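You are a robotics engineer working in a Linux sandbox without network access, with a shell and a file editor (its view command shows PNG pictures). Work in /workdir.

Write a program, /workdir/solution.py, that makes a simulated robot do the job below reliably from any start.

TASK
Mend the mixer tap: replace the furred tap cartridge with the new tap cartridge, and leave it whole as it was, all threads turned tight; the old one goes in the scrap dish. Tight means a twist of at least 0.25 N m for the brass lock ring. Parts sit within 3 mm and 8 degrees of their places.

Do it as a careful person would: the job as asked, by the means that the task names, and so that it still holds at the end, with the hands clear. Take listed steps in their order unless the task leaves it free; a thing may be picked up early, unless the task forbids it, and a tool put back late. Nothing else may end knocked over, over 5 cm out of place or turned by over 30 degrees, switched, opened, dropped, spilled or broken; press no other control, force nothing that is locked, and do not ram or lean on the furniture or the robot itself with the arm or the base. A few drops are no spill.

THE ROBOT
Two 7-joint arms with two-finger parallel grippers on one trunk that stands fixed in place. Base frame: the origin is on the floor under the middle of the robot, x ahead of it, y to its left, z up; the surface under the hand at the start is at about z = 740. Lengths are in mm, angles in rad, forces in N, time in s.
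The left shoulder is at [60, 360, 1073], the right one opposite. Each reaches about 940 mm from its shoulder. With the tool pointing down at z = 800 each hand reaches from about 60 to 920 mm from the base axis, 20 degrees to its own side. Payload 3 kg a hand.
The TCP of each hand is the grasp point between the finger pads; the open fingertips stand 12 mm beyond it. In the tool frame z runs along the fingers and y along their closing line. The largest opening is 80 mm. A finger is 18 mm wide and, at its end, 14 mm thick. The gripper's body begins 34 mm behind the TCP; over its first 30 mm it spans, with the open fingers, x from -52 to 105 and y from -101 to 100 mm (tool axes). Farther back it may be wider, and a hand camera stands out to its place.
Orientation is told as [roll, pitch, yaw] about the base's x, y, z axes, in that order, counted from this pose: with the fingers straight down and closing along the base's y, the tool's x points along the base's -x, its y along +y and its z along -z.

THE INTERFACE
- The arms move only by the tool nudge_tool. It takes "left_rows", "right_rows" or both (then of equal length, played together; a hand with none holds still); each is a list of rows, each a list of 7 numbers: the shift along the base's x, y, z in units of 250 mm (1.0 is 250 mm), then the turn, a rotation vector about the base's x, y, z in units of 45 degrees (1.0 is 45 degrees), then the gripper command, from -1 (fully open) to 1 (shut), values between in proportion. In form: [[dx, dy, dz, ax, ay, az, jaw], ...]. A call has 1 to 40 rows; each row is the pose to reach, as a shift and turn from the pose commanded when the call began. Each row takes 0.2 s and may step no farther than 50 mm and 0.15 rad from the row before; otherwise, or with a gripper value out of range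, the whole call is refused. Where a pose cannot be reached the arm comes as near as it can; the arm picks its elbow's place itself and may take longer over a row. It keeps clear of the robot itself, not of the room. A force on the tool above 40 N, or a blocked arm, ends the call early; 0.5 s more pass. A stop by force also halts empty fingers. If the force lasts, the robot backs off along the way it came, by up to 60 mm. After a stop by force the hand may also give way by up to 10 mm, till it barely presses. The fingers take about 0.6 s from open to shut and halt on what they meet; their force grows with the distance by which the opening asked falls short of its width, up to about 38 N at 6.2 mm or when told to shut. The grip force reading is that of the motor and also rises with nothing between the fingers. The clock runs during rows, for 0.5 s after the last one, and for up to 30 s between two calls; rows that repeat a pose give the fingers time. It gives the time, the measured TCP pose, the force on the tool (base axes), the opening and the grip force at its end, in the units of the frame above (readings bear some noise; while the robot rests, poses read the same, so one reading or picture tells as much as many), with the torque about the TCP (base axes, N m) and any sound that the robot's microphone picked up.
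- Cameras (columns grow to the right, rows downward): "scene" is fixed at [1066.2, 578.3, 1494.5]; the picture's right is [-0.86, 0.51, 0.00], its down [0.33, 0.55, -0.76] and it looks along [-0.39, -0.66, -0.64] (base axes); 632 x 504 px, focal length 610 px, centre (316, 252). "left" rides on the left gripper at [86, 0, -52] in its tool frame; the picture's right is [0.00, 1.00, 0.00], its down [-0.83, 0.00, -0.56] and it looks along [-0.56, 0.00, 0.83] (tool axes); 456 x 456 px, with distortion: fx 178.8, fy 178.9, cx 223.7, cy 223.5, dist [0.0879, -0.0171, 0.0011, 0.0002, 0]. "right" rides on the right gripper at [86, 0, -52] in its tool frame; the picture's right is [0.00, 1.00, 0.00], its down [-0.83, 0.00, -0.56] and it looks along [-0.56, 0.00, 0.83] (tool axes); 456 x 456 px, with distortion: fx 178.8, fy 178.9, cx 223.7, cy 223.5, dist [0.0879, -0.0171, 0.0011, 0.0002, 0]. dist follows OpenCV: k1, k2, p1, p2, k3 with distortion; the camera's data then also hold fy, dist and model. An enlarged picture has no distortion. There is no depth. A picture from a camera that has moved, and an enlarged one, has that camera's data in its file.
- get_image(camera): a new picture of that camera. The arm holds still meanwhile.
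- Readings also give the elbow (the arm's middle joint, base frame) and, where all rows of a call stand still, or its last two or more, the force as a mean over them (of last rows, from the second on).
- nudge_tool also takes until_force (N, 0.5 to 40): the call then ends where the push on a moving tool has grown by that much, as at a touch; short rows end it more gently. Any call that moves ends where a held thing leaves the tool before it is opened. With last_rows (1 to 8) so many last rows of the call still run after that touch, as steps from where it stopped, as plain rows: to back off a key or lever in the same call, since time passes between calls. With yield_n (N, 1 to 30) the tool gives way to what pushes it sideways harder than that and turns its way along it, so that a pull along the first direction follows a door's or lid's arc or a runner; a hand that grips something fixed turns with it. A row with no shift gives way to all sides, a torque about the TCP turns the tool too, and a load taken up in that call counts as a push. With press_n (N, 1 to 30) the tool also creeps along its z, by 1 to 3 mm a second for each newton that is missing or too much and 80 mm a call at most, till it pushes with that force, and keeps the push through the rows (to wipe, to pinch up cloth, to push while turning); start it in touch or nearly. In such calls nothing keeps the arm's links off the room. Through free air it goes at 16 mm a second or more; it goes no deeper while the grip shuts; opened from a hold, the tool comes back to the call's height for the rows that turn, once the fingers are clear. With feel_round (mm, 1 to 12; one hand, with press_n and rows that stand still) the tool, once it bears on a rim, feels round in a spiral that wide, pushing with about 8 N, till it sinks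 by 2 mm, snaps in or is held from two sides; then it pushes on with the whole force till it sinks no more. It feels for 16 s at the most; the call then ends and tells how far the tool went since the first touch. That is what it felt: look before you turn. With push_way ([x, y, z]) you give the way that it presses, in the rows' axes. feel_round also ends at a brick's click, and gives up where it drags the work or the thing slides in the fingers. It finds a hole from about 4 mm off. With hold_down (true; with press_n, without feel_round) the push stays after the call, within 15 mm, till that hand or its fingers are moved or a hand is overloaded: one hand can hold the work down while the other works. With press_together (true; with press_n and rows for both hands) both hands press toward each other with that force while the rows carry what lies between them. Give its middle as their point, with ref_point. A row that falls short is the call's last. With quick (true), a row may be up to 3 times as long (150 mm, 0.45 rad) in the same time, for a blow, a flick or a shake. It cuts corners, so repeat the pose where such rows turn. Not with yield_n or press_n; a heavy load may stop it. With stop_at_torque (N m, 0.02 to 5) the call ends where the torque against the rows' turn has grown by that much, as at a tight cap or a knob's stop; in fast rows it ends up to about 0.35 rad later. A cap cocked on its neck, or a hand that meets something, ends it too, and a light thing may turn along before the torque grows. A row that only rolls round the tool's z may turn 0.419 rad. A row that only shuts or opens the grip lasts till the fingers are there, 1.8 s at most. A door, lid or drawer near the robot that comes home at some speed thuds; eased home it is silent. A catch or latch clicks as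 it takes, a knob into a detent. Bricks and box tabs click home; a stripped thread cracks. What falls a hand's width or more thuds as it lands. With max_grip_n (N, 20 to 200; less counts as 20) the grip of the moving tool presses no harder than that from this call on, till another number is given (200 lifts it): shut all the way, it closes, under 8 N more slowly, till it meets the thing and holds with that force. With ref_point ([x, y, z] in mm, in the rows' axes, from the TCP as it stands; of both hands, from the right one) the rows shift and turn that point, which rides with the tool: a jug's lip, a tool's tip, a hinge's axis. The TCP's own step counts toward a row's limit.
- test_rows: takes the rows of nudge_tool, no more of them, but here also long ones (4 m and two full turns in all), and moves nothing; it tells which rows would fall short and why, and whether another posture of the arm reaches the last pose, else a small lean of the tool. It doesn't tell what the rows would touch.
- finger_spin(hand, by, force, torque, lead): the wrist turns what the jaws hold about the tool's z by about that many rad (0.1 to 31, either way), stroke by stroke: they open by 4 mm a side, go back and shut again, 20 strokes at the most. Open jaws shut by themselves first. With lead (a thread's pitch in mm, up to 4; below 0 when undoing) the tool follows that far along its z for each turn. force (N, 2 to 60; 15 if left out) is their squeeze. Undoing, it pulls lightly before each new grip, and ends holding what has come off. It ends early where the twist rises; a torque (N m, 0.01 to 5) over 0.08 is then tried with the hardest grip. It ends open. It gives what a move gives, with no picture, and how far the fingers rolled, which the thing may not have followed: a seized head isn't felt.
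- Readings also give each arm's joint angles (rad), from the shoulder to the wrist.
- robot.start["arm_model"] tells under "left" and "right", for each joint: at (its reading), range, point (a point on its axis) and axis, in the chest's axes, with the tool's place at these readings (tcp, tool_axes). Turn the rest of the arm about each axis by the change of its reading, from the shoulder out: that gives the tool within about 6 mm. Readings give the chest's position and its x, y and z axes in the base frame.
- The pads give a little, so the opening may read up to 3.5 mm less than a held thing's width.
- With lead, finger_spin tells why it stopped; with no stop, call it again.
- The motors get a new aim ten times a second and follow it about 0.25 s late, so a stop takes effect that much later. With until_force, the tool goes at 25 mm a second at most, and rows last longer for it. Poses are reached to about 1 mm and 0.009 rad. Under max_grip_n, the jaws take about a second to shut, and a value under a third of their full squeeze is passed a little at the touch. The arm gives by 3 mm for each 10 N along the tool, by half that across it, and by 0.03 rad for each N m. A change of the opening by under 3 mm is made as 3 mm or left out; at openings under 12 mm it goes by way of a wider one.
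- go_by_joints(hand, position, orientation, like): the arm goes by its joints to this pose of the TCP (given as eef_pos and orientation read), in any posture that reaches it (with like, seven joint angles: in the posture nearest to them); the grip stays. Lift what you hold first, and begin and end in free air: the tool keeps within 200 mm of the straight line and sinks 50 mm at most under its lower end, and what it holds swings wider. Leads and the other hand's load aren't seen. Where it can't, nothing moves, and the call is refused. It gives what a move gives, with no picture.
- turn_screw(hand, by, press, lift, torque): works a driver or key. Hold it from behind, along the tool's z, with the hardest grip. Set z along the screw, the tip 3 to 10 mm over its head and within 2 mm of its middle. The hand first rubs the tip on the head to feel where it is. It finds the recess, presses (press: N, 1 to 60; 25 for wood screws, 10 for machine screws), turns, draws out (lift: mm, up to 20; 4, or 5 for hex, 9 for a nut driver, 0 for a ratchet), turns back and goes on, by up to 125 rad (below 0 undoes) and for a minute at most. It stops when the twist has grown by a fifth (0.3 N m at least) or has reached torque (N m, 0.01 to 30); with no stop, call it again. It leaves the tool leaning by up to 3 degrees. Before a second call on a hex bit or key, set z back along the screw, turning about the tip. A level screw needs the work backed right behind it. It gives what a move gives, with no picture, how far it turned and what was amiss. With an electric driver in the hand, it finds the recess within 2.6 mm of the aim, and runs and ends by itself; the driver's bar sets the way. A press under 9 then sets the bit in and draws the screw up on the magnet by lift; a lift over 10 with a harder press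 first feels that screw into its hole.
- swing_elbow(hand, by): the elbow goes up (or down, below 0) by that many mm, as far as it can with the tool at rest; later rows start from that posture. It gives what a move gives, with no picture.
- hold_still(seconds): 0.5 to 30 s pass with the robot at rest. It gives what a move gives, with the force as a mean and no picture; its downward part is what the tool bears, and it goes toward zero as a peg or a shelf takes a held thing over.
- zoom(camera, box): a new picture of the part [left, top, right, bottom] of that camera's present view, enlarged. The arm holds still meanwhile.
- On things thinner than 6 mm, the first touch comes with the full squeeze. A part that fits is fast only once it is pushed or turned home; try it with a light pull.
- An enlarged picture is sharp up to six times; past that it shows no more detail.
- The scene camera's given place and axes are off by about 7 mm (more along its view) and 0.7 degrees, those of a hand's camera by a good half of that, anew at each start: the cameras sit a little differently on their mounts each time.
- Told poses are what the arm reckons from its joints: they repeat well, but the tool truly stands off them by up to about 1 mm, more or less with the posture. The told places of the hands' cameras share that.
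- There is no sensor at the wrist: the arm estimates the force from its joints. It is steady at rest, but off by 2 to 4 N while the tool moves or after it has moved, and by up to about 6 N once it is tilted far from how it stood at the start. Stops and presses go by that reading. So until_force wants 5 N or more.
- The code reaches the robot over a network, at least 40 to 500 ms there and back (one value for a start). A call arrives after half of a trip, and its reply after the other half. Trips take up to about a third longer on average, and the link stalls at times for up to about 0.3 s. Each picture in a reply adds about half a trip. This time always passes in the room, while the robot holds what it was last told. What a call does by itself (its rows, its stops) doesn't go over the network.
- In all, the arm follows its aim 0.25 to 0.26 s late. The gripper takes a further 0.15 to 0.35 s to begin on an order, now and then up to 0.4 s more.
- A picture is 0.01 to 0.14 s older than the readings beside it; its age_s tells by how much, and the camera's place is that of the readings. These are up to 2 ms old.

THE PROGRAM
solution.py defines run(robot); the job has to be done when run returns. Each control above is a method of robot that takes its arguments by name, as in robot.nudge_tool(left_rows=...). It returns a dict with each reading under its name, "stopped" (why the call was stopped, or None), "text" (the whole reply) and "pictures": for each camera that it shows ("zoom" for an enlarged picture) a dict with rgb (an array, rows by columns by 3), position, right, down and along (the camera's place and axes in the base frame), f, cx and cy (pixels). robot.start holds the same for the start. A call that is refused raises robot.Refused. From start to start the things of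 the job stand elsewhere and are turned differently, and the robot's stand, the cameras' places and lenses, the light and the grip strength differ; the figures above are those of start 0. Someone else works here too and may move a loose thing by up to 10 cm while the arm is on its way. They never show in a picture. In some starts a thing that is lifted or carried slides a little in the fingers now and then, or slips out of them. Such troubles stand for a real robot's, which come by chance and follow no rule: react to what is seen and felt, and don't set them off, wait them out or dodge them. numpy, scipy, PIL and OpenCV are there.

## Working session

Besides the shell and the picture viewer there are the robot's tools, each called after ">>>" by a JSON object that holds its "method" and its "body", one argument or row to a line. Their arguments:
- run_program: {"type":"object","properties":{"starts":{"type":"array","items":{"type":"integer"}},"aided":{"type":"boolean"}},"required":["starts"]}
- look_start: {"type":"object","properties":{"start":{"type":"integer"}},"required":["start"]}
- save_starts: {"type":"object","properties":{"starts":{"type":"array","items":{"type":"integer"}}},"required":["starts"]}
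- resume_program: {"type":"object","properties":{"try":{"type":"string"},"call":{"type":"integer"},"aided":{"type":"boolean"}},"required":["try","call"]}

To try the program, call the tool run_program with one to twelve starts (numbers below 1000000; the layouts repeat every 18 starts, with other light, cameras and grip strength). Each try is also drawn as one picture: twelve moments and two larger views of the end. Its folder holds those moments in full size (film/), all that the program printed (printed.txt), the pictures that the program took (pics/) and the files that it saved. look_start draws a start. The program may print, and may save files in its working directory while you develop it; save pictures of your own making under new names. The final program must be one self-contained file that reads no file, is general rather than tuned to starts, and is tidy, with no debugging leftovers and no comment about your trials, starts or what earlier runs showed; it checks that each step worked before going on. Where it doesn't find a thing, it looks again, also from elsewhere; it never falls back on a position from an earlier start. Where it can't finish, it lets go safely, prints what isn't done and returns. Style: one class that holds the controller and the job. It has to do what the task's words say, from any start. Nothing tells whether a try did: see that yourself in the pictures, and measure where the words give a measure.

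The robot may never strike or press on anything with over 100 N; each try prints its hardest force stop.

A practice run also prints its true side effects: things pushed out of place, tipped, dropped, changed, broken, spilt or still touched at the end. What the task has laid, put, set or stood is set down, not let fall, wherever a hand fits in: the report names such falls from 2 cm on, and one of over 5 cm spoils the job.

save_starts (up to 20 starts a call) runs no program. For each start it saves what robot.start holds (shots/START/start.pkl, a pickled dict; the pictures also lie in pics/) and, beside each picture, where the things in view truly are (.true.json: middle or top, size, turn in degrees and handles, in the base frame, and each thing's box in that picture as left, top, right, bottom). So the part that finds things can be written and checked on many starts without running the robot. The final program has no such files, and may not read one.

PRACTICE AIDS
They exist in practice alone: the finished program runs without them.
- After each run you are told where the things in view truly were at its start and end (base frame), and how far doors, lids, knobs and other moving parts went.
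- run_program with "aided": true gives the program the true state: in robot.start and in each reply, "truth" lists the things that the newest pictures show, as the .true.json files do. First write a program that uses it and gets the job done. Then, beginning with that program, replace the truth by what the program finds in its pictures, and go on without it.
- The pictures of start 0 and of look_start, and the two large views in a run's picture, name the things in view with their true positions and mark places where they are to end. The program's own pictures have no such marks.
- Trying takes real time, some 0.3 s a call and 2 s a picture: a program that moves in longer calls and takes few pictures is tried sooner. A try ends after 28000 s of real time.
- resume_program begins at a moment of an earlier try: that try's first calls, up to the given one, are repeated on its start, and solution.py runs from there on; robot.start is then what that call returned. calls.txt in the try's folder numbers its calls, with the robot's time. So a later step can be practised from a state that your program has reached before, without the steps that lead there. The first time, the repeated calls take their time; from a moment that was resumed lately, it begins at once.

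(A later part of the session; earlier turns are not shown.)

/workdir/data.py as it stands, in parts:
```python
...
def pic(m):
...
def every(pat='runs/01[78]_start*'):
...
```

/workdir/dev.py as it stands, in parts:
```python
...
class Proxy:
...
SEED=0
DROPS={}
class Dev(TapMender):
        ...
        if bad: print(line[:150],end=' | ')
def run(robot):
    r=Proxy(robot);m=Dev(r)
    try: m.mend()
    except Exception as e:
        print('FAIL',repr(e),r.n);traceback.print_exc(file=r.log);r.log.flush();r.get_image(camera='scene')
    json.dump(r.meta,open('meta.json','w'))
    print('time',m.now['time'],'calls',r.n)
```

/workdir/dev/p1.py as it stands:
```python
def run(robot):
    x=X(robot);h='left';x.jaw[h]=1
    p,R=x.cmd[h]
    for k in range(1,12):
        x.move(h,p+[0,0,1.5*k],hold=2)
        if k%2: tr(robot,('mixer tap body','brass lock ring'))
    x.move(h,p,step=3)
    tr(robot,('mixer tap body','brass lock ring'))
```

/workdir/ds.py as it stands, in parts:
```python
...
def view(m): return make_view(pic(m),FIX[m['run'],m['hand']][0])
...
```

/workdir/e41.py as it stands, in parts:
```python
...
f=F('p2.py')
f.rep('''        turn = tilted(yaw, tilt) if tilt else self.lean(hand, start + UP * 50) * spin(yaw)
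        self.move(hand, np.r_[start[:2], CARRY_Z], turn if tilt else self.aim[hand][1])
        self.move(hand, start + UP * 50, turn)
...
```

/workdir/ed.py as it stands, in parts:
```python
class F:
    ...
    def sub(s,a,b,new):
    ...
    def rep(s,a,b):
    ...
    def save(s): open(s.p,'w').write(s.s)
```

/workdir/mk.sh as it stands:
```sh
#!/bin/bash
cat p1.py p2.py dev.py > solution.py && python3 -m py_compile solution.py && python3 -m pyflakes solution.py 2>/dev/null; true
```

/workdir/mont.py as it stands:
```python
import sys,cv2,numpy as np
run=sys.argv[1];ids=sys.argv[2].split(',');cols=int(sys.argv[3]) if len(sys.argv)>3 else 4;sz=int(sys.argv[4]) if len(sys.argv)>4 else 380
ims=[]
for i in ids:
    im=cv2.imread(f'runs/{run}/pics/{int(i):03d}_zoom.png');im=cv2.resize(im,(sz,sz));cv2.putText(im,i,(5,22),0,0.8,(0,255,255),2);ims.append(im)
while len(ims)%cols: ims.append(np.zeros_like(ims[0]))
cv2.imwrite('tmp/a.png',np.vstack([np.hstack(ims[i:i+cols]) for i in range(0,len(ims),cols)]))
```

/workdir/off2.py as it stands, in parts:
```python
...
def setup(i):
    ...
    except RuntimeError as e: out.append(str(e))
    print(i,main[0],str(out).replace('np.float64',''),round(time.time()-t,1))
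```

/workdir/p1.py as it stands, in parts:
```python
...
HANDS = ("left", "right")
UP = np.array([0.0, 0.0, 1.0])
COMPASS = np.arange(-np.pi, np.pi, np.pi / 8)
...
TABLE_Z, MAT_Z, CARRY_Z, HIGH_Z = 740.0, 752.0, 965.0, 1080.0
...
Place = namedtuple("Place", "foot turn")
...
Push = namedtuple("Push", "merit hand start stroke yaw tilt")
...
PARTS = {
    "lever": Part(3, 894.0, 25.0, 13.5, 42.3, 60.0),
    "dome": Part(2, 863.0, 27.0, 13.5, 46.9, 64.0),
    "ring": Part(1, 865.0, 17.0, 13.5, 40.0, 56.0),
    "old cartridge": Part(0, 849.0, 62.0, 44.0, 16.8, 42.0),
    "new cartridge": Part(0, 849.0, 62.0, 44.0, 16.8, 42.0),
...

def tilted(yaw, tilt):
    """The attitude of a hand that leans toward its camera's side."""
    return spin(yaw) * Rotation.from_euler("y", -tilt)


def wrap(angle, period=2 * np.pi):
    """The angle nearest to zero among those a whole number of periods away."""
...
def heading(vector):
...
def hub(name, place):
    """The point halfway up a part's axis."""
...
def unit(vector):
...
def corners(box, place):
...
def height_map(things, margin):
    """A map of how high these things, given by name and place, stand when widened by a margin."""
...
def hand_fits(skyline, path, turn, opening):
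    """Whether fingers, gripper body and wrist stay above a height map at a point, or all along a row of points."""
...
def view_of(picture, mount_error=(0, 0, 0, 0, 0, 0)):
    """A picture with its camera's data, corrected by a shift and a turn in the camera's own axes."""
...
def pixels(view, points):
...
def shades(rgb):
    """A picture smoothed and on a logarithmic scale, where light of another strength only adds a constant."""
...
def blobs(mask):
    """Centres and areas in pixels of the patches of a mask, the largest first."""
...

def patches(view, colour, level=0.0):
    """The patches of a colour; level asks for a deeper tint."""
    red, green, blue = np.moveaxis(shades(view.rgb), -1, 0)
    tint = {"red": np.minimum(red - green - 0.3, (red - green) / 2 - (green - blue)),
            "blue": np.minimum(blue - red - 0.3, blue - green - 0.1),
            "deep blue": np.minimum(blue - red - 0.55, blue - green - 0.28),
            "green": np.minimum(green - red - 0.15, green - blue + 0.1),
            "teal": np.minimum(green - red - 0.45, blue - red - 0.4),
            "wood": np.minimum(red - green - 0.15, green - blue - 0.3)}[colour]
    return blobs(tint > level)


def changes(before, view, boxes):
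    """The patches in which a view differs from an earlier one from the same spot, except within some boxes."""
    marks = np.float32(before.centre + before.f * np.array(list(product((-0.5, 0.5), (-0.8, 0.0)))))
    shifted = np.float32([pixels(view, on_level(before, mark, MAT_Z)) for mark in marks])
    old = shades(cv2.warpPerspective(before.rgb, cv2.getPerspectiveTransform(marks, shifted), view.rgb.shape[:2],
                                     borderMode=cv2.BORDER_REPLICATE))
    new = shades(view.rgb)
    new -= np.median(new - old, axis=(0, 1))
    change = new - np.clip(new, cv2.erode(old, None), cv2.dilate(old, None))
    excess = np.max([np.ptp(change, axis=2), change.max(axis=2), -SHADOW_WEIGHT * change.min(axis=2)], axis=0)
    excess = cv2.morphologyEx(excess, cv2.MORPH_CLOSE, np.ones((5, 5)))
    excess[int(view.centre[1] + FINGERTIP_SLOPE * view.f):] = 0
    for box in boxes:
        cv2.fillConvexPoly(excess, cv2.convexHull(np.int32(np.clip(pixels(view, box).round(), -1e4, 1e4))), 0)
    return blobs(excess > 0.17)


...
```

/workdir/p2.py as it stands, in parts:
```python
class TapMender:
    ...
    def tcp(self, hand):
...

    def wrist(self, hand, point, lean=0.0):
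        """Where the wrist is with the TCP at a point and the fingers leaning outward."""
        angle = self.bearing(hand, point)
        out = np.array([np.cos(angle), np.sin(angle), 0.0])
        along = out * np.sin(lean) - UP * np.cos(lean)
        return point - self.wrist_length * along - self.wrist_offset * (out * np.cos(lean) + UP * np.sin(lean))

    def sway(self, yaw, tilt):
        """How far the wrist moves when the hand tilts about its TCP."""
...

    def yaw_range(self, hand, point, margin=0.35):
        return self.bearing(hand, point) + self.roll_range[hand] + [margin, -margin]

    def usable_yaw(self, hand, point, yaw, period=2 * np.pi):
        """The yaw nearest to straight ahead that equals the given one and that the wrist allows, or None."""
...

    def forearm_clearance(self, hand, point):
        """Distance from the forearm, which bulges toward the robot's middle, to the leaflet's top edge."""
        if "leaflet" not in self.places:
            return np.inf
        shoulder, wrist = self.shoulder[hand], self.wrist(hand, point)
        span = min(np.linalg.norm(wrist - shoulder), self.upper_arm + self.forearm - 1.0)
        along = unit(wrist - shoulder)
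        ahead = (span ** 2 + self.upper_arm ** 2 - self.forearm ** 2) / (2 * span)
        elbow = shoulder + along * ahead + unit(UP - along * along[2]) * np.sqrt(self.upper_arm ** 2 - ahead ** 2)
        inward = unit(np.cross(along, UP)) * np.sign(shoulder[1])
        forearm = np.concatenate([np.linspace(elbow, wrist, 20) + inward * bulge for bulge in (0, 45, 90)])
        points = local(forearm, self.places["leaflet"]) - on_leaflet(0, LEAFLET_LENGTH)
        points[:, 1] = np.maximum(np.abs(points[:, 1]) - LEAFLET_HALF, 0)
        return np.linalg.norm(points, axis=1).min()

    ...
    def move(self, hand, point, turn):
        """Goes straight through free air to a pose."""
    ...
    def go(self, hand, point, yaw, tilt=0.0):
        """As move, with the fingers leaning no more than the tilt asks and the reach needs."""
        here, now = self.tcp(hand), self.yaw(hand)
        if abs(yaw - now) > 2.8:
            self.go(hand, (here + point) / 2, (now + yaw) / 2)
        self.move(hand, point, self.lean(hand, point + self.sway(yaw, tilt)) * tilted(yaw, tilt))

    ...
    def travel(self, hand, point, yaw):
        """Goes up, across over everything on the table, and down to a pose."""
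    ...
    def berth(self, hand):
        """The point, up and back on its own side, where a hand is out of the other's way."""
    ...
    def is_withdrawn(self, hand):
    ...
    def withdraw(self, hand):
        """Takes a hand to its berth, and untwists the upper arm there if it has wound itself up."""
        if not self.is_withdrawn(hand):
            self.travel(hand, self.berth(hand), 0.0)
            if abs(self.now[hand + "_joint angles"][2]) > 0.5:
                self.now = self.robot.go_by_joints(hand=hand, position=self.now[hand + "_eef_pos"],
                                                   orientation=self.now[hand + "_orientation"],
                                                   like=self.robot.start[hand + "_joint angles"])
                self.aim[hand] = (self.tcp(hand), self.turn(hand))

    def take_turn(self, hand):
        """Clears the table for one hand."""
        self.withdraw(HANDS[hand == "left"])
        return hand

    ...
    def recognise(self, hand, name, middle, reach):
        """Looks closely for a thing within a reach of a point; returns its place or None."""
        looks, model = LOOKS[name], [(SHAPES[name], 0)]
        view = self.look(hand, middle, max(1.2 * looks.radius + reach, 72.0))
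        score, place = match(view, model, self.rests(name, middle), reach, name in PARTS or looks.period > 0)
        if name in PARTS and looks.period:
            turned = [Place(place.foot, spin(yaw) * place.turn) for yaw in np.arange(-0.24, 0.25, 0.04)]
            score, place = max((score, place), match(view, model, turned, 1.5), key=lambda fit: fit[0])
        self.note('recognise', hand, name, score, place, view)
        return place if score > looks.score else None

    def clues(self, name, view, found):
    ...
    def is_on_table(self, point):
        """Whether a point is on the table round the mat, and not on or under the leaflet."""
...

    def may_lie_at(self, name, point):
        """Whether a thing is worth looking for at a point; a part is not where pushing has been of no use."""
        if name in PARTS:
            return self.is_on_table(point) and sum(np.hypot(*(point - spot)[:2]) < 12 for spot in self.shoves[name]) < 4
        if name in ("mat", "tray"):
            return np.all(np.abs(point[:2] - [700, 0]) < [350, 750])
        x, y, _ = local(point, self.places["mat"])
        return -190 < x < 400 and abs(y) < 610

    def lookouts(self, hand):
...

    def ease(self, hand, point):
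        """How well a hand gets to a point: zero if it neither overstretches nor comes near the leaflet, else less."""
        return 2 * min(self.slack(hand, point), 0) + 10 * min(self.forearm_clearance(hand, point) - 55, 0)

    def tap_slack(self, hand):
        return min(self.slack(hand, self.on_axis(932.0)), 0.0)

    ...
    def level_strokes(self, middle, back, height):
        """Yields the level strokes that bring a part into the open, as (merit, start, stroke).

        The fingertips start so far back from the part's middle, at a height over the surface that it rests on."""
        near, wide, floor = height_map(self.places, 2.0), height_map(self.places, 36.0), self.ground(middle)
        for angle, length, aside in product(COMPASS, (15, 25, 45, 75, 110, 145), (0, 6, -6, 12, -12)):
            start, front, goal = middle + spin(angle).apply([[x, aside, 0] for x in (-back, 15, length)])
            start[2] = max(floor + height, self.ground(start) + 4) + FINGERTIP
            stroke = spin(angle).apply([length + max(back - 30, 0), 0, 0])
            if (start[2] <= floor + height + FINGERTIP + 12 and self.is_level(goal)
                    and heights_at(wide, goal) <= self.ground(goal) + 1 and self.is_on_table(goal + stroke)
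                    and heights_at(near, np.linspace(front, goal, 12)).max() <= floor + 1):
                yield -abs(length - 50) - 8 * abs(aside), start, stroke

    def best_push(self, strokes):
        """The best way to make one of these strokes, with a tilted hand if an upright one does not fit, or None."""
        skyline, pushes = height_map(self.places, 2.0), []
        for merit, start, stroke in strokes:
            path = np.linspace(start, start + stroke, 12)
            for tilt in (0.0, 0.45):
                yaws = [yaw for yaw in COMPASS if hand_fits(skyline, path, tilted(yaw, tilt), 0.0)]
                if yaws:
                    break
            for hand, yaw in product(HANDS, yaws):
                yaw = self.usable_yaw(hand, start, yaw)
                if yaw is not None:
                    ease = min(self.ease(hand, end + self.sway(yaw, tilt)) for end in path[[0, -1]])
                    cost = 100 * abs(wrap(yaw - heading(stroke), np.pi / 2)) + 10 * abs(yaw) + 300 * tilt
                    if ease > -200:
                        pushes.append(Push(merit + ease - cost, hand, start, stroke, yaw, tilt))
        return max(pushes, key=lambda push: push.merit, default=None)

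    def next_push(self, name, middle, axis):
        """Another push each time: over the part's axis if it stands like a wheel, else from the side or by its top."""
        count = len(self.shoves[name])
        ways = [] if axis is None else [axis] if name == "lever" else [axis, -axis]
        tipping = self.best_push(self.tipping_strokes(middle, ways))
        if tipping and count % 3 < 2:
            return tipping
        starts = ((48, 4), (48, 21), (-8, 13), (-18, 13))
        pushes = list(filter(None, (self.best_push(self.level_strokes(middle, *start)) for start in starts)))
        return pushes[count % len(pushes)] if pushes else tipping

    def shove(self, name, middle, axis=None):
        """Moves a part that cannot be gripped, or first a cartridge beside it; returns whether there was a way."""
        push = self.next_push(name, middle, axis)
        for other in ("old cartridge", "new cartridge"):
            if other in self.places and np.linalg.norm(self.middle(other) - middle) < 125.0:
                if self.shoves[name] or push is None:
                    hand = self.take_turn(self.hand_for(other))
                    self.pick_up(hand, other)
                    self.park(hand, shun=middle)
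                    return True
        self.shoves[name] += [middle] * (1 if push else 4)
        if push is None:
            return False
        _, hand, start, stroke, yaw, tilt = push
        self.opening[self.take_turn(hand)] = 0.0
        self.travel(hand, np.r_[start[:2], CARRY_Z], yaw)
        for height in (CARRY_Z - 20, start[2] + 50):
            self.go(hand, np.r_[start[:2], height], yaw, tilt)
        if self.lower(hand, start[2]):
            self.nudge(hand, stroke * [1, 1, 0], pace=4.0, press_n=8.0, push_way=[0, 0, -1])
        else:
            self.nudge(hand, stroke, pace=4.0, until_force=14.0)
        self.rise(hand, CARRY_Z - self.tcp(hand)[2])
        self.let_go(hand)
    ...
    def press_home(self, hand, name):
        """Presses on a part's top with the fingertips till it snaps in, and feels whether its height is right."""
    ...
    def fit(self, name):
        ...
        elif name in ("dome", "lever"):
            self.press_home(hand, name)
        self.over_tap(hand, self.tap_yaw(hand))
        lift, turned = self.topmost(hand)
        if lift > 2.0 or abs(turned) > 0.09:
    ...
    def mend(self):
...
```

```bash
cd /workdir && cat ed.py; cat > off7.py <<'EOF'
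from off2 import *
import time
def best_push(self, strokes, tilts):
    skyline, pushes = height_map(self.places, 2.0), []
    for merit, start, stroke in strokes:
        path = np.linspace(start, start + stroke, 12)
        for tilt in tilts:
            yaws = [yaw for yaw in COMPASS if hand_fits(skyline, path, tilted(yaw, tilt), 0.0)]
            for hand, yaw in product(HANDS, yaws):
                yaw = self.usable_yaw(hand, start, yaw)
                if yaw is not None:
                    ease = min(self.ease(hand, end + self.sway(yaw, tilt)) for end in path[[0, -1]])
                    pushes.append((round(ease),hand,np.int32(start).tolist(),np.int32(stroke).tolist(),round(yaw,1),tilt))
    return max(pushes,default=None)
for i,p in ((17,(861,-63,765)),(2,(871,61,756)),(6,(918,27,764)),(17,(850,-40,765)),(4,(860,0,765))):
    m,d=setup(i);m.places.pop('new cartridge');p=np.array(p,float);print(i,p)
    for st in ((48, 4), (48, 21), (-8, 13)):
        S=list(m.level_strokes(p,*st))[::5];t=time.time()
        for tl in ((0,),(0.45,),(-0.45,),(-0.7,)): print('  ',st,len(S),best_push(m,S,tl))
EOF
python3 off7.py 2>&1 | sed 's/np.float64//'
```

```text
class F:
    def __init__(s,p): s.p=p;s.s=open(p).read()
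    def sub(s,a,b,new):
        i=s.s.index(a);j=s.s.index(b,i) if b else len(s.s);s.s=s.s[:i]+new+s.s[j:];return s
    def rep(s,a,b):
        assert a in s.s,a
        s.s=s.s.replace(a,b);return s
    def save(s): open(s.p,'w').write(s.s)
17 [861. -63. 765.]
   (48, 4) 41 (-463, 'right', [813, -69, 768], [33, 0, 0], (2.0), 0)
   (48, 4) 41 (-646, 'right', [873, -111, 768], [0, 33, 0], (2.7), 0.45)
   (48, 4) 41 (-554, 'right', [873, -111, 768], [0, 33, 0], (-1.6), -0.45)
   (48, 4) 41 (-541, 'right', [873, -111, 768], [0, 33, 0], (-1.6), -0.7)
   (48, 21) 41 (-355, 'right', [813, -69, 785], [33, 0, 0], (2.0), 0)
   (48, 21) 41 (0, 'right', [835, -105, 785], [23, 23, 0], (0.8), 0.45)
   (48, 21) 41 (-11, 'right', [835, -105, 785], [23, 23, 0], (3.5), -0.45)
   (48, 21) 41 (-180, 'right', [873, -111, 785], [0, 33, 0], (3.5), -0.7)
   (-8, 13) 44 (-418, 'right', [849, -54, 777], [-41, -17, 0], (2.0), 0)
   (-8, 13) 44 (-71, 'right', [858, -77, 777], [-23, -9, 0], (0.8), 0.45)
   (-8, 13) 44 (-81, 'right', [858, -77, 777], [10, -10, 0], (3.5), -0.45)
   (-8, 13) 44 (-590, 'right', [858, -77, 777], [31, -31, 0], (-1.2), -0.7)
2 [871.  61. 756.]
   (48, 4) 65 (-263, 'left', [823, 73, 756], [33, 0, 0], (1.2), 0)
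   (48, 4) 65 None
   (48, 4) 65 (0, 'left', [883, 109, 756], [0, -33, 0], (-3.5), -0.45)
   (48, 4) 65 (0, 'left', [919, 61, 756], [-33, 0, 0], (-3.5), -0.7)
   (48, 21) 65 (-187, 'left', [823, 73, 773], [33, 0, 0], (1.2), 0)
   (48, 21) 65 (0, 'left', [883, 109, 773], [0, -33, 0], (0.0), 0.45)
   (48, 21) 65 (0, 'left', [883, 109, 773], [0, -33, 0], (-3.1), -0.45)
   (48, 21) 65 (0, 'left', [919, 61, 773], [-33, 0, 0], (-3.5), -0.7)
   (-8, 13) 65 (-229, 'left', [859, 69, 765], [0, 145, 0], (1.2), 0)
   (-8, 13) 65 (-236, 'left', [868, 75, 765], [53, 53, 0], (-1.2), 0.45)
   (-8, 13) 65 (0, 'left', [879, 72, 765], [-42, 101, 0], (-3.1), -0.45)
   (-8, 13) 65 (0, 'right', [861, 58, 765], [-13, 5, 0], (3.9), -0.7)
6 [918.  27. 764.]
   (48, 4) 24 None
   (48, 4) 24 (-814, 'left', [947, 66, 768], [-24, -58, 0], (-3.5), 0.45)
   (48, 4) 24 None
   (48, 4) 24 None
   (48, 21) 24 None
   (48, 21) 24 (-724, 'left', [947, 66, 785], [-24, -58, 0], (-3.5), 0.45)
   (48, 21) 24 None
   (48, 21) 24 None
   (-8, 13) 25 None
   (-8, 13) 25 (-683, 'right', [926, 15, 777], [-17, -41, 0], (2.4), 0.45)
   (-8, 13) 25 None
   (-8, 13) 25 (-874, 'left', [932, 24, 777], [77, 77, 0], (0.8), -0.7)
17 [850. -40. 765.]
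   (48, 4) 19 (-592, 'right', [802, -52, 768], [163, 0, 0], (2.0), 0)
   (48, 4) 19 None
   (48, 4) 19 None
   (48, 4) 19 (-1014, 'left', [802, -52, 768], [163, 0, 0], (-1.6), -0.7)
   (48, 21) 19 (-406, 'right', [802, -46, 785], [63, 0, 0], (1.6), 0)
   (48, 21) 19 (-515, 'right', [820, -78, 785], [44, 44, 0], (2.0), 0.45)
   (48, 21) 19 None
   (48, 21) 19 (-633, 'right', [820, -78, 785], [44, 44, 0], (-1.2), -0.7)
   (-8, 13) 28 (-426, 'right', [841, -51, 777], [42, -101, 0], (2.0), 0)
   (-8, 13) 28 (-303, 'right', [852, -49, 777], [-17, -41, 0], (1.2), 0.45)
   (-8, 13) 28 (-575, 'right', [841, -51, 777], [42, -101, 0], (-0.8), -0.45)
   (-8, 13) 28 (-624, 'right', [862, -48, 777], [0, -25, 0], (-1.2), -0.7)
4 [860.   0. 765.]
   (48, 4) 30 (-497, 'right', [908, -11, 768], [-33, 0, 0], (3.1), 0)
   (48, 4) 30 (-607, 'right', [908, -11, 768], [-33, 0, 0], (2.4), 0.45)
   (48, 4) 30 (-697, 'right', [908, -11, 768], [-33, 0, 0], (0.0), -0.45)
   (48, 4) 30 (-832, 'left', [908, 7, 768], [-39, -16, 0], (-1.6), -0.7)
   (48, 21) 30 (-405, 'right', [908, -11, 785], [-33, 0, 0], (3.1), 0)
   (48, 21) 30 (-451, 'right', [908, -11, 785], [-33, 0, 0], (1.6), 0.45)
   (48, 21) 30 (-609, 'left', [908, 7, 785], [-39, -16, 0], (-1.6), -0.45)
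   (48, 21) 30 (-691, 'right', [908, -11, 785], [-33, 0, 0], (-0.8), -0.7)
   (-8, 13) 31 (-536, 'right', [868, -12, 777], [110, 0, 0], (1.6), 0)
   (-8, 13) 31 (-434, 'right', [857, -14, 777], [-23, -9, 0], (1.6), 0.45)
   (-8, 13) 31 (-609, 'right', [860, -8, 777], [0, -110, 0], (0.0), -0.45)
   (-8, 13) 31 (-780, 'right', [862, -14, 777], [13, -5, 0], (0.0), -0.7)
```

```bash
cd /workdir && cp p1.py p1_039.py && cp p2.py p2_039.py && cat > e1.py <<'EOF'
from ed import F
f=F('p1.py')
f.sub('def patches(view, colour','def changes(','''def tint(view, colour):
    """For each pixel, by how much it has more of a colour than it needs to count as such."""
    red, green, blue = np.moveaxis(shades(view.rgb), -1, 0)
    return {"red": np.minimum(red - green - 0.3, (red - green) / 2 - (green - blue)),
            "blue": np.minimum(blue - red - 0.3, blue - green - 0.1),
            "deep blue": np.minimum(blue - red - 0.55, blue - green - 0.28),
            "green": np.minimum(green - red - 0.15, green - blue + 0.1),
            "teal": np.minimum(green - red - 0.45, blue - red - 0.4),
            "wood": np.minimum(red - green - 0.15, green - blue - 0.3)}[colour]


def patches(view, colour, level=0.0):
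    return blobs(tint(view, colour) > level)


def cartridge_at(view, place):
    """Which of the two cartridges a view shows at a place: they have one shape, but only the new one is blue."""
    body = pixels(view, corners((-7, 7, -7, 7, 5, 25), place))
    is_blue = np.median(map_coordinates(tint(view, "blue"), body.T[::-1], order=0)) > 0
    return "new cartridge" if is_blue else "old cartridge"


''')
f.rep('''def tilted(yaw, tilt):
    """The attitude of a hand that leans toward its camera's side."""''','''def tilted(yaw, tilt):
    """The attitude of a hand that leans toward its camera's side, or away from it with a tilt below zero."""''')
f.save()
f=F('p2.py')
f.sub('    def wrist(self, hand','    def yaw_range(','''    def wrist(self, hand, point, back=UP):
        """Where the wrist is with the TCP at a point and the back of the hand pointing a way."""
        out = (point - self.shoulder[hand]) * [1, 1, 0]
        return point + self.wrist_length * back - self.wrist_offset * unit(out - back * (out @ back))

    def slack(self, hand, point, back=UP):
        """How much farther the arm could comfortably stretch."""
        stretch = np.linalg.norm(self.wrist(hand, point, back) - self.shoulder[hand])
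        return self.upper_arm + self.forearm - 10.0 - stretch

    def lean(self, hand, point, back=UP):
        """The least outward lean of the fingers with which the hand reaches a point."""
        axis = unit(np.cross(point - self.shoulder[hand], UP))
        for angle in np.arange(0.0, 0.6, 0.01):
            lean = Rotation.from_rotvec(axis * angle)
            if self.slack(hand, point, lean.apply(back)) >= 0:
                return lean
        raise RuntimeError(f"the {hand} hand cannot reach {np.round(point)}")

''')
f.rep('def forearm_clearance(self, hand, point):','def forearm_clearance(self, hand, point, back=UP):')
f.rep('shoulder, wrist = self.shoulder[hand], self.wrist(hand, point)','shoulder, wrist = self.shoulder[hand], self.wrist(hand, point, back)')
f.rep('''        self.move(hand, point, self.lean(hand, point + self.sway(yaw, tilt)) * tilted(yaw, tilt))''','''        turn = tilted(yaw, tilt)
        self.move(hand, point, self.lean(hand, point, turn.apply(UP)) * turn)''')
f.sub('''        if not self.is_withdrawn(hand):
            self.travel(hand, self.berth''','    def take_turn(','''        if not self.is_withdrawn(hand):
            self.travel(hand, self.berth(hand), 0.0)
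        if abs(self.now[hand + "_joint angles"][2]) > 0.5:
            self.now = self.robot.go_by_joints(hand=hand, position=self.now[hand + "_eef_pos"],
                                               orientation=self.now[hand + "_orientation"],
                                               like=self.robot.start[hand + "_joint angles"])
            self.aim[hand] = (self.tcp(hand), self.turn(hand))

''')
f.rep('''        return place if score > looks.score else None
''','''        if "cartridge" in name and cartridge_at(view, place) != name:
            return None
        return place if score > looks.score else None
''')
f.sub('    def may_lie_at(','        if name in ("mat", "tray"):','''    def may_lie_at(self, name, point):
        """Whether a thing is worth looking for at a point.

        A part is not where another one stands, nor where pushing has been of no use."""
        if name in PARTS:
            others = [hub(other, place) for other, place in self.places.items() if other in PARTS]
            return (self.is_on_table(point) and all(np.hypot(*(point - other)[:2]) > 20 for other in others)
                    and sum(np.hypot(*(point - spot)[:2]) < 12 for spot in self.shoves[name]) < 4)
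''')
f.sub('    def ease(self','    def tap_slack','''    def ease(self, hand, point, back=UP):
        """How well a hand gets to a point: zero if it neither overstretches nor comes near the leaflet, else less."""
        return 2 * min(self.slack(hand, point, back), 0) + 10 * min(self.forearm_clearance(hand, point, back) - 55, 0)

''')
f.rep('''        """Yields the level strokes that bring a part into the open, as (merit, start, stroke).''','''        """Yields the level strokes that bring a part into the open and into reach, as (merit, start, stroke).''')
f.rep('''                yield -abs(length - 50) - 8 * abs(aside), start, stroke''','''                yield max(self.ease(hand, goal) for hand in HANDS) - abs(length - 50) - 8 * abs(aside), start, stroke''')
f.sub('    def best_push(','    def next_push(','''    def best_push(self, strokes):
        """The best way to make one of these strokes, with a tilted hand if that fits or reaches better, or None."""
        skyline, best = height_map(self.places, 2.0), None
        strokes = sorted(strokes, key=lambda stroke: -stroke[0])
        for tilt, (merit, start, stroke), yaw, hand in product((0.0, 0.45, -0.7), strokes, COMPASS, HANDS):
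            yaw = self.usable_yaw(hand, start, yaw)
            if yaw is None:
                continue
            merit -= 100 * abs(wrap(yaw - heading(stroke), np.pi / 2)) + 10 * abs(yaw) + 300 * abs(tilt)
            if best and merit < best.merit:
                continue
            path, turn = np.linspace(start, start + stroke, 12), tilted(yaw, tilt)
            if hand_fits(skyline, path, turn, 0.0):
                ease = min(self.ease(hand, end, turn.apply(UP)) for end in path[[0, -1]])
                if ease > -200 and (best is None or merit + ease > best.merit):
                    best = Push(merit + ease, hand, start, stroke, yaw, tilt)
        return best

''')
f.rep('''        self.travel(hand, np.r_[start[:2], CARRY_Z], yaw)
''','''        under_wrist = start + tilted(yaw, tilt).apply(UP) * self.wrist_length
        self.travel(hand, np.r_[under_wrist[:2], CARRY_Z], yaw)
''')
f.save()
EOF
python3 e1.py && ./mk.sh && cat > off7.py <<'EOF'
from off2 import *
import time
for i,p in ((17,(861,-63,765)),(2,(871,61,756)),(6,(918,27,764)),(17,(850,-40,765)),(4,(860,0,765)),(13,(768,-52,760)),(4,(640,0,760))):
    m,d=setup(i);m.places.pop('new cartridge');p=np.array(p,float);print(i,p)
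    for st in ((48, 4), (48, 21), (-8, 13)):
        t=time.time();S=list(m.level_strokes(p,*st));b=m.best_push(S)
        print('  ',st,len(S),b and (round(b.merit),b.hand,np.int32(b.start).tolist(),np.int32(b.stroke).tolist(),round(b.yaw,1),b.tilt),round(time.time()-t,1))
EOF
python3 off7.py 2>&1 | sed 's/np.float64//'; cat t11.py | head -30; cat t9.py
```

```text
17 [861. -63. 765.]
   (48, 4) 202 None 3.0
   (48, 21) 202 None 3.1
   (-8, 13) 219 None 4.1
2 [871.  61. 756.]
   (48, 4) 324 (-639, 'left', [883, 107, 756], [-12, -30, 0], (-3.5), -0.7) 5.9
   (48, 21) 324 (-517, 'left', [832, 31, 773], [23, 23, 0], (-0.8), 0.45) 4.0
   (-8, 13) 324 (-523, 'left', [865, 66, 765], [-31, 31, 0], (-3.5), -0.7) 6.1
6 [918.  27. 764.]
   (48, 4) 119 None 1.5
   (48, 21) 119 None 1.5
   (-8, 13) 124 None 1.6
17 [850. -40. 765.]
   (48, 4) 92 None 1.1
   (48, 21) 92 None 1.0
   (-8, 13) 139 None 1.7
4 [860.   0. 765.]
   (48, 4) 150 None 1.5
   (48, 21) 150 None 1.5
   (-8, 13) 155 None 2.0
13 [768. -52. 760.]
   (48, 4) 75 None 0.9
   (48, 21) 75 None 0.8
   (-8, 13) 110 (-243, 'right', [765, -61, 777], [17, -41, 0], (1.6), 0.45) 0.7
4 [640.   0. 760.]
   (48, 4) 16 None 0.3
   (48, 21) 16 None 0.3
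   (-8, 13) 16 None 0.3
# scores of part recognitions: true hits vs false, by attitude class
from dv import *
import sys,collections
N={'lever':'tap lever','dome':'chrome dome','ring':'brass lock ring','old cartridge':'furred tap cartridge','new cartridge':'new tap cartridge'}
R=collections.defaultdict(list)
for m in every(sys.argv[1]):
    if m['tag'] and m['tag'].startswith('recognise') and m['tag'][10:] in N:
        name=m['tag'][10:];pl=Place(np.array(m['place'][0]),Rotation.from_rotvec(m['place'][1]));t=m['T'].get(N[name])
        up=pl.turn.apply(UP)[2];cls='up' if up>.7 else 'over' if up<-.7 else 'side'
        c=pl.foot+pl.turn.apply([26.5*(name=='lever'),0,PARTS[name].height/2])
        d=np.linalg.norm((c-t['centre'])[:2]) if t else 999
        kind='false' if d>30 else 'hit' if d<8 and abs(t['tilt']-np.degrees(np.arccos(np.clip(up,-1,1))))<10 else 'near'
        R[(name,cls,kind)].append(m['score'])
for k in sorted(R): v=np.array(R[k]);print(k,len(v),np.percentile(v,[0,10,50,90,100]).round(2))
from dv import *
import sys
ims=[]
for a in sys.argv[1:]:
    run,ns=a.split(':')
    ms={m['n']:m for m in load('runs/'+run)}
    for n in ns.split(','):
        m=ms[int(n)];p=pic(m)
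        if 'place' in m:
            v=view_of(p,np.array(m['fix']));name=m['tag'].split(' ',1)[1];pl=Place(np.array(m['place'][0]),Rotation.from_rotvec(m['place'][1]))
            model=[(SHAPES[name],0)]
            if m['tag'].startswith('top'): model=[(SHAPES["seat"], 0.0)] + [(SHAPES[k], PARTS[k].seat - MAT_Z) for k in m['fitted']]
            im=draw(v,model,pl,k=1.4)
        else: im=p['rgb'].copy()
        cv2.putText(im,f"{m['run']} {m['n']} {m['tag']} {m.get('score',0):.2f}",(5,20),0,0.6,(255,255,0),2);ims.append(im)
sheet(ims,'tmp/a.png',cols=min(len(ims),4),size=450)
```

```bash
cd /workdir && python3 - <<'EOF'
from ed import F
F('p2.py').rep('product((0.0, 0.45, -0.7), strokes','product((0.0, 0.45), strokes').rep('300 * abs(tilt)','300 * tilt').save()
F('p1.py').rep("camera's side, or away from it with a tilt below zero.","camera's side.").save()
EOF
./mk.sh; head -20 dv.py; cat > t15.py <<'EOF'
from dv import *
import sys,collections
N={'old cartridge':'furred tap cartridge','new cartridge':'new tap cartridge'}
R=collections.defaultdict(list)
for m in every(sys.argv[1]):
    if m['tag'] and m['tag'].startswith('recognise') and m['tag'][10:] in N and m['score']>0.105:
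        name=m['tag'][10:];pl=Place(np.array(m['place'][0]),Rotation.from_rotvec(m['place'][1]));t=m['T'].get(N[name])
        v=view_of(pic(m),np.array(m['fix']))
        body = pixels(v, corners((-7, 7, -7, 7, 5, 25), pl));val=np.median(map_coordinates(tint(v, "blue"), body.T[::-1], order=0))
        c=pl.foot+pl.turn.apply([0,0,31]);d=np.linalg.norm((c-t['centre'])[:2]) if t else -1
        R[name,'unk' if d<0 else 'hit' if d<15 else 'false'].append((round(float(val),2),m['run'],m['n']))
for k in sorted(R): v=sorted(R[k]);print(k,len(v),v[:3],v[-3:])
EOF
python3 t15.py '0[23]*'
```

```text
from p1 import *
from data import *
import pickle,time
def draw(view,model,place,im=None,k=1,col=(255,0,255)):
    if im is None: im=cv2.resize(view.rgb,None,fx=k,fy=k,interpolation=cv2.INTER_CUBIC)
    p,w=visible_edges(model,view.eye,place,7*np.linalg.norm(place.foot-view.eye)/view.f/k)
    for u,v in np.clip(pixels(view,place.foot+p),-50,5000): cv2.circle(im,(int(round((u+.5)*k-.5)),int(round((v+.5)*k-.5))),1,col,-1)
    return im
def undist(c):
    c={k:(np.array(v) if isinstance(v,list) else v) for k,v in c.items()}
    if c.get('dist') is not None:
        K=np.array([[c['f'],0,c['cx']],[0,c.get('fy',c['f']),c['cy']],[0,0,1]]);K2=np.array([[c['f'],0,c['cx']],[0,c['f'],c['cy']],[0,0,1]])
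        c['rgb']=cv2.undistort(c['rgb'],K,np.array(c['dist'],float),None,K2)
    return c
def sview(i,cam): return view_of(undist(pickle.load(open(f'shots/{i}/start.pkl','rb'))['pictures'][cam]))
```

```bash
cd /workdir && cat data.py; python3 t15.py '0[23]'
```

```text
import json,glob,os,numpy as np,cv2
def load(d):
    M=json.load(open(f'{d}/meta.json'));F=[f for f in sorted(glob.glob(f'{d}/pics/*.png'),key=lambda f:int(os.path.basename(f).split('_')[0])) if not os.path.basename(f).startswith('000')]
    assert len(F)>=len(M),(d,len(F),len(M))
    for m,f in zip(M,F):
        m['file']=f;m['run']=d.split('/')[-1];m['hand']=m['kw']['camera']
        m['T']={t['name']:t for t in m['truth'] or []}
    return M
def pic(m):
    c=json.load(open(m['file'][:-3]+'json'));c={k:(np.array(v) if isinstance(v,list) else v) for k,v in c.items()}
    c['rgb']=cv2.imread(m['file'])[...,::-1].copy();return c
def every(pat='runs/01[78]_start*'):
    return [m for d in sorted(glob.glob(pat)) for m in load(d)]
def sheet(ims,out,cols=6,size=300):
    ims=[cv2.resize(i,(size,size),interpolation=cv2.INTER_AREA) for i in ims]
    while len(ims)%cols: ims.append(np.zeros_like(ims[0]))
    cv2.imwrite(out,np.vstack([np.hstack(ims[i:i+cols]) for i in range(0,len(ims),cols)])[...,::-1])
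```

```bash
cd /workdir && python3 t15.py 'runs/03[0-8]*'
```

```text
Traceback (most recent call last):
  File "/workdir/t15.py", line 5, in <module>
    for m in every(sys.argv[1]):
             ~~~~~^^^^^^^^^^^^^
  File "/workdir/data.py", line 13, in every
    return [m for d in sorted(glob.glob(pat)) for m in load(d)]
                                                       ~~~~^^^
  File "/workdir/data.py", line 3, in load
    M=json.load(open(f'{d}/meta.json'));F=[f for f in sorted(glob.glob(f'{d}/pics/*.png'),key=lambda f:int(os.path.basename(f).split('_')[0])) if not os.path.basename(f).startswith('000')]
                ~~~~^^^^^^^^^^^^^^^^^^
FileNotFoundError: [Errno 2] No such file or directory: 'runs/031_start324/meta.json'
```

```bash
cd /workdir && sed -i "s/for d in sorted(glob.glob(pat)) for m in load(d)/for d in sorted(glob.glob(pat)) if os.path.exists(d+'\/meta.json') for m in load(d)/" data.py && python3 t15.py 'runs/03[0-8]*'
```

```text
('new cartridge', 'hit') 248 [(0.09, '033_start365', 308), (0.15, '033_start365', 63), (0.15, '033_start365', 81)] [(0.45, '030_start310', 122), (0.47, '038_start382', 26), (0.48, '030_start310', 155)]
('old cartridge', 'hit') 271 [(-0.93, '038_start378', 185), (-0.92, '038_start378', 602), (-0.9, '038_start378', 168)] [(-0.61, '033_start360', 263), (-0.6, '033_start360', 236), (-0.59, '030_start308', 150)]
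```

```bash
cd /workdir && python3 - <<'EOF'
from ed import F
F('p1.py').rep('body.T[::-1], order=0)) > 0\n','body.T[::-1], order=0)) > -0.25\n').save()
EOF
./mk.sh; ids=$(ls runs/039_start400/pics/*_zoom.png | xargs -n1 basename | sed 's/_.*//' | tail -18 | tr '\n' ',' | sed 's/,$//'); python3 mont.py 039_start400 $ids 6 300
```

```text
(no output)
```

View /workdir/tmp/a.png

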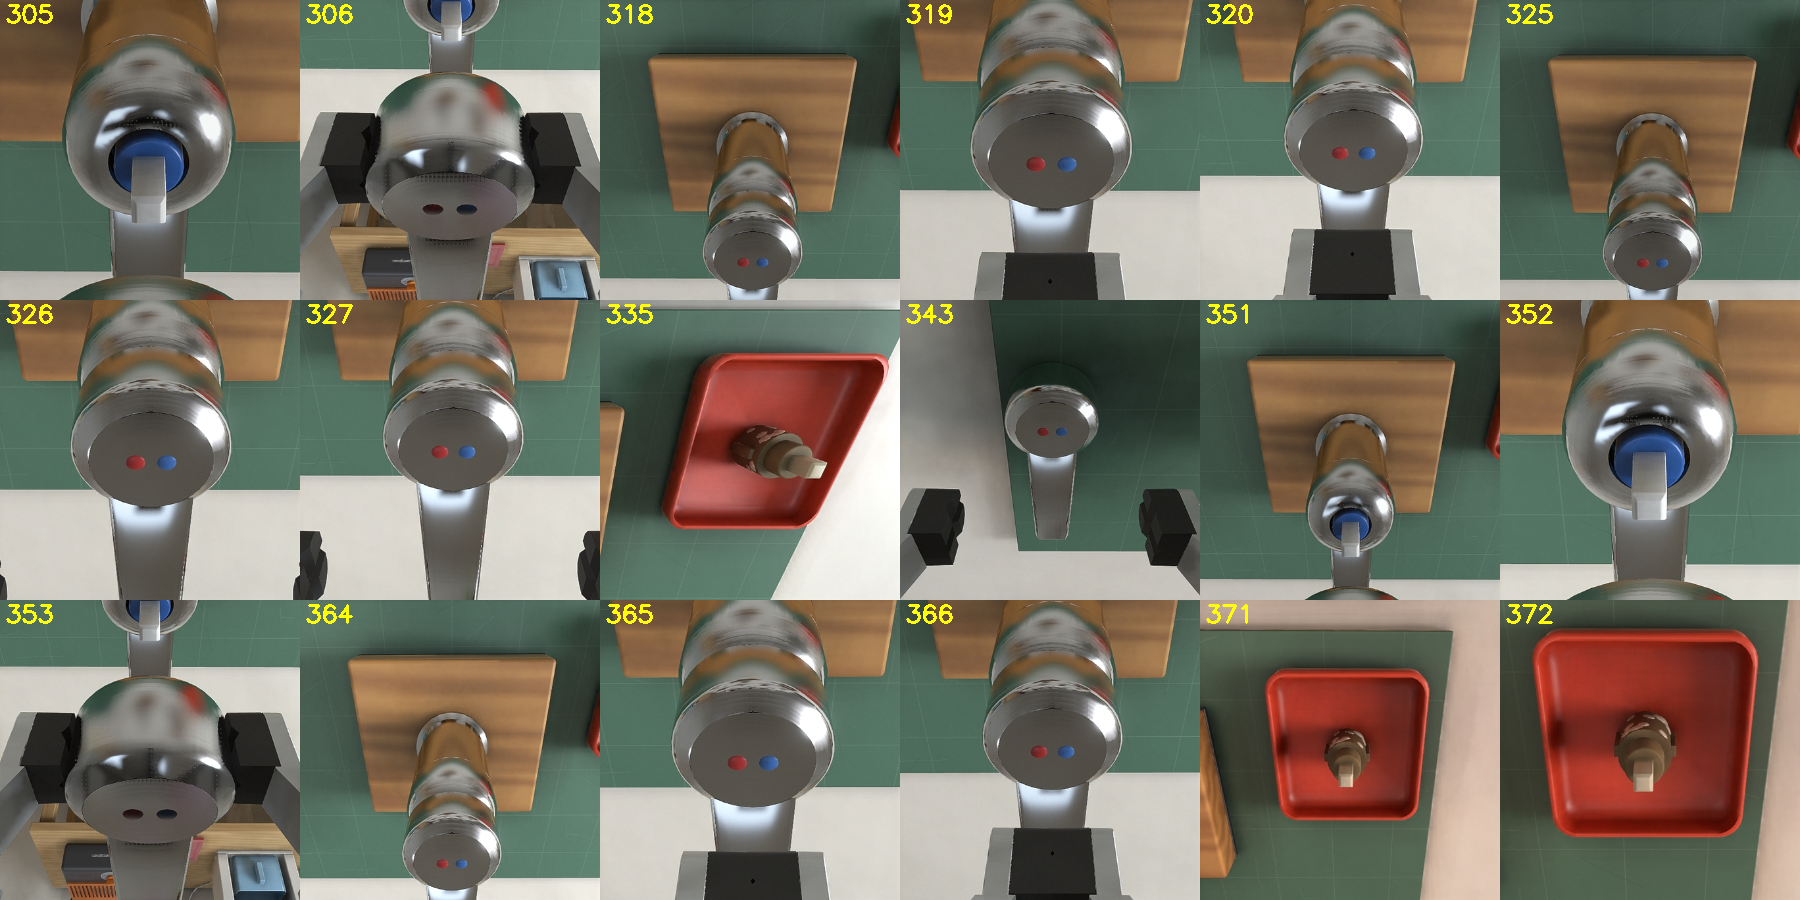

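```bash
cd /workdir && python3 - <<'EOF'
from ed import F
F('p2.py').rep('''            self.press_home(hand, name)
        self.over_tap''','''            self.press_home(hand, name)
        self.opening[hand] = PARTS[name].opening
        self.over_tap''').save()
f=F('dev.py')
f.rep("DROPS={}","DROPS={'lever':1,'dome':1,'ring':1,'old cartridge':1,'new cartridge':1}")
f.rep("def run(robot):\n    r=Proxy(robot);m=Dev(r)\n    try: m.mend()","""def run(robot):
    import io,contextlib,re
    r=Proxy(robot);m=Dev(r);buf=io.StringIO()
    try:
        with contextlib.redirect_stdout(buf): m.mend()
        t=buf.getvalue();print(t,file=r.log,flush=True)
        t=re.sub(r'(spin|turned|dome pressed|lever pressed|\\d+ NOTE)[^|]*\\| ','',t)
        for a,b in(('Mishap: ',''),('the ',''),(' out of fingers',''),(' cartridge','C'),('cannot be gripped as it lies','nogrip'),('is nowhere to be seen','lost'),('  ',' '),(' | ','|')): t=t.replace(a,b)
        print(t[:700])""")
f.save()
EOF
./mk.sh
```

```text
(no output)
```

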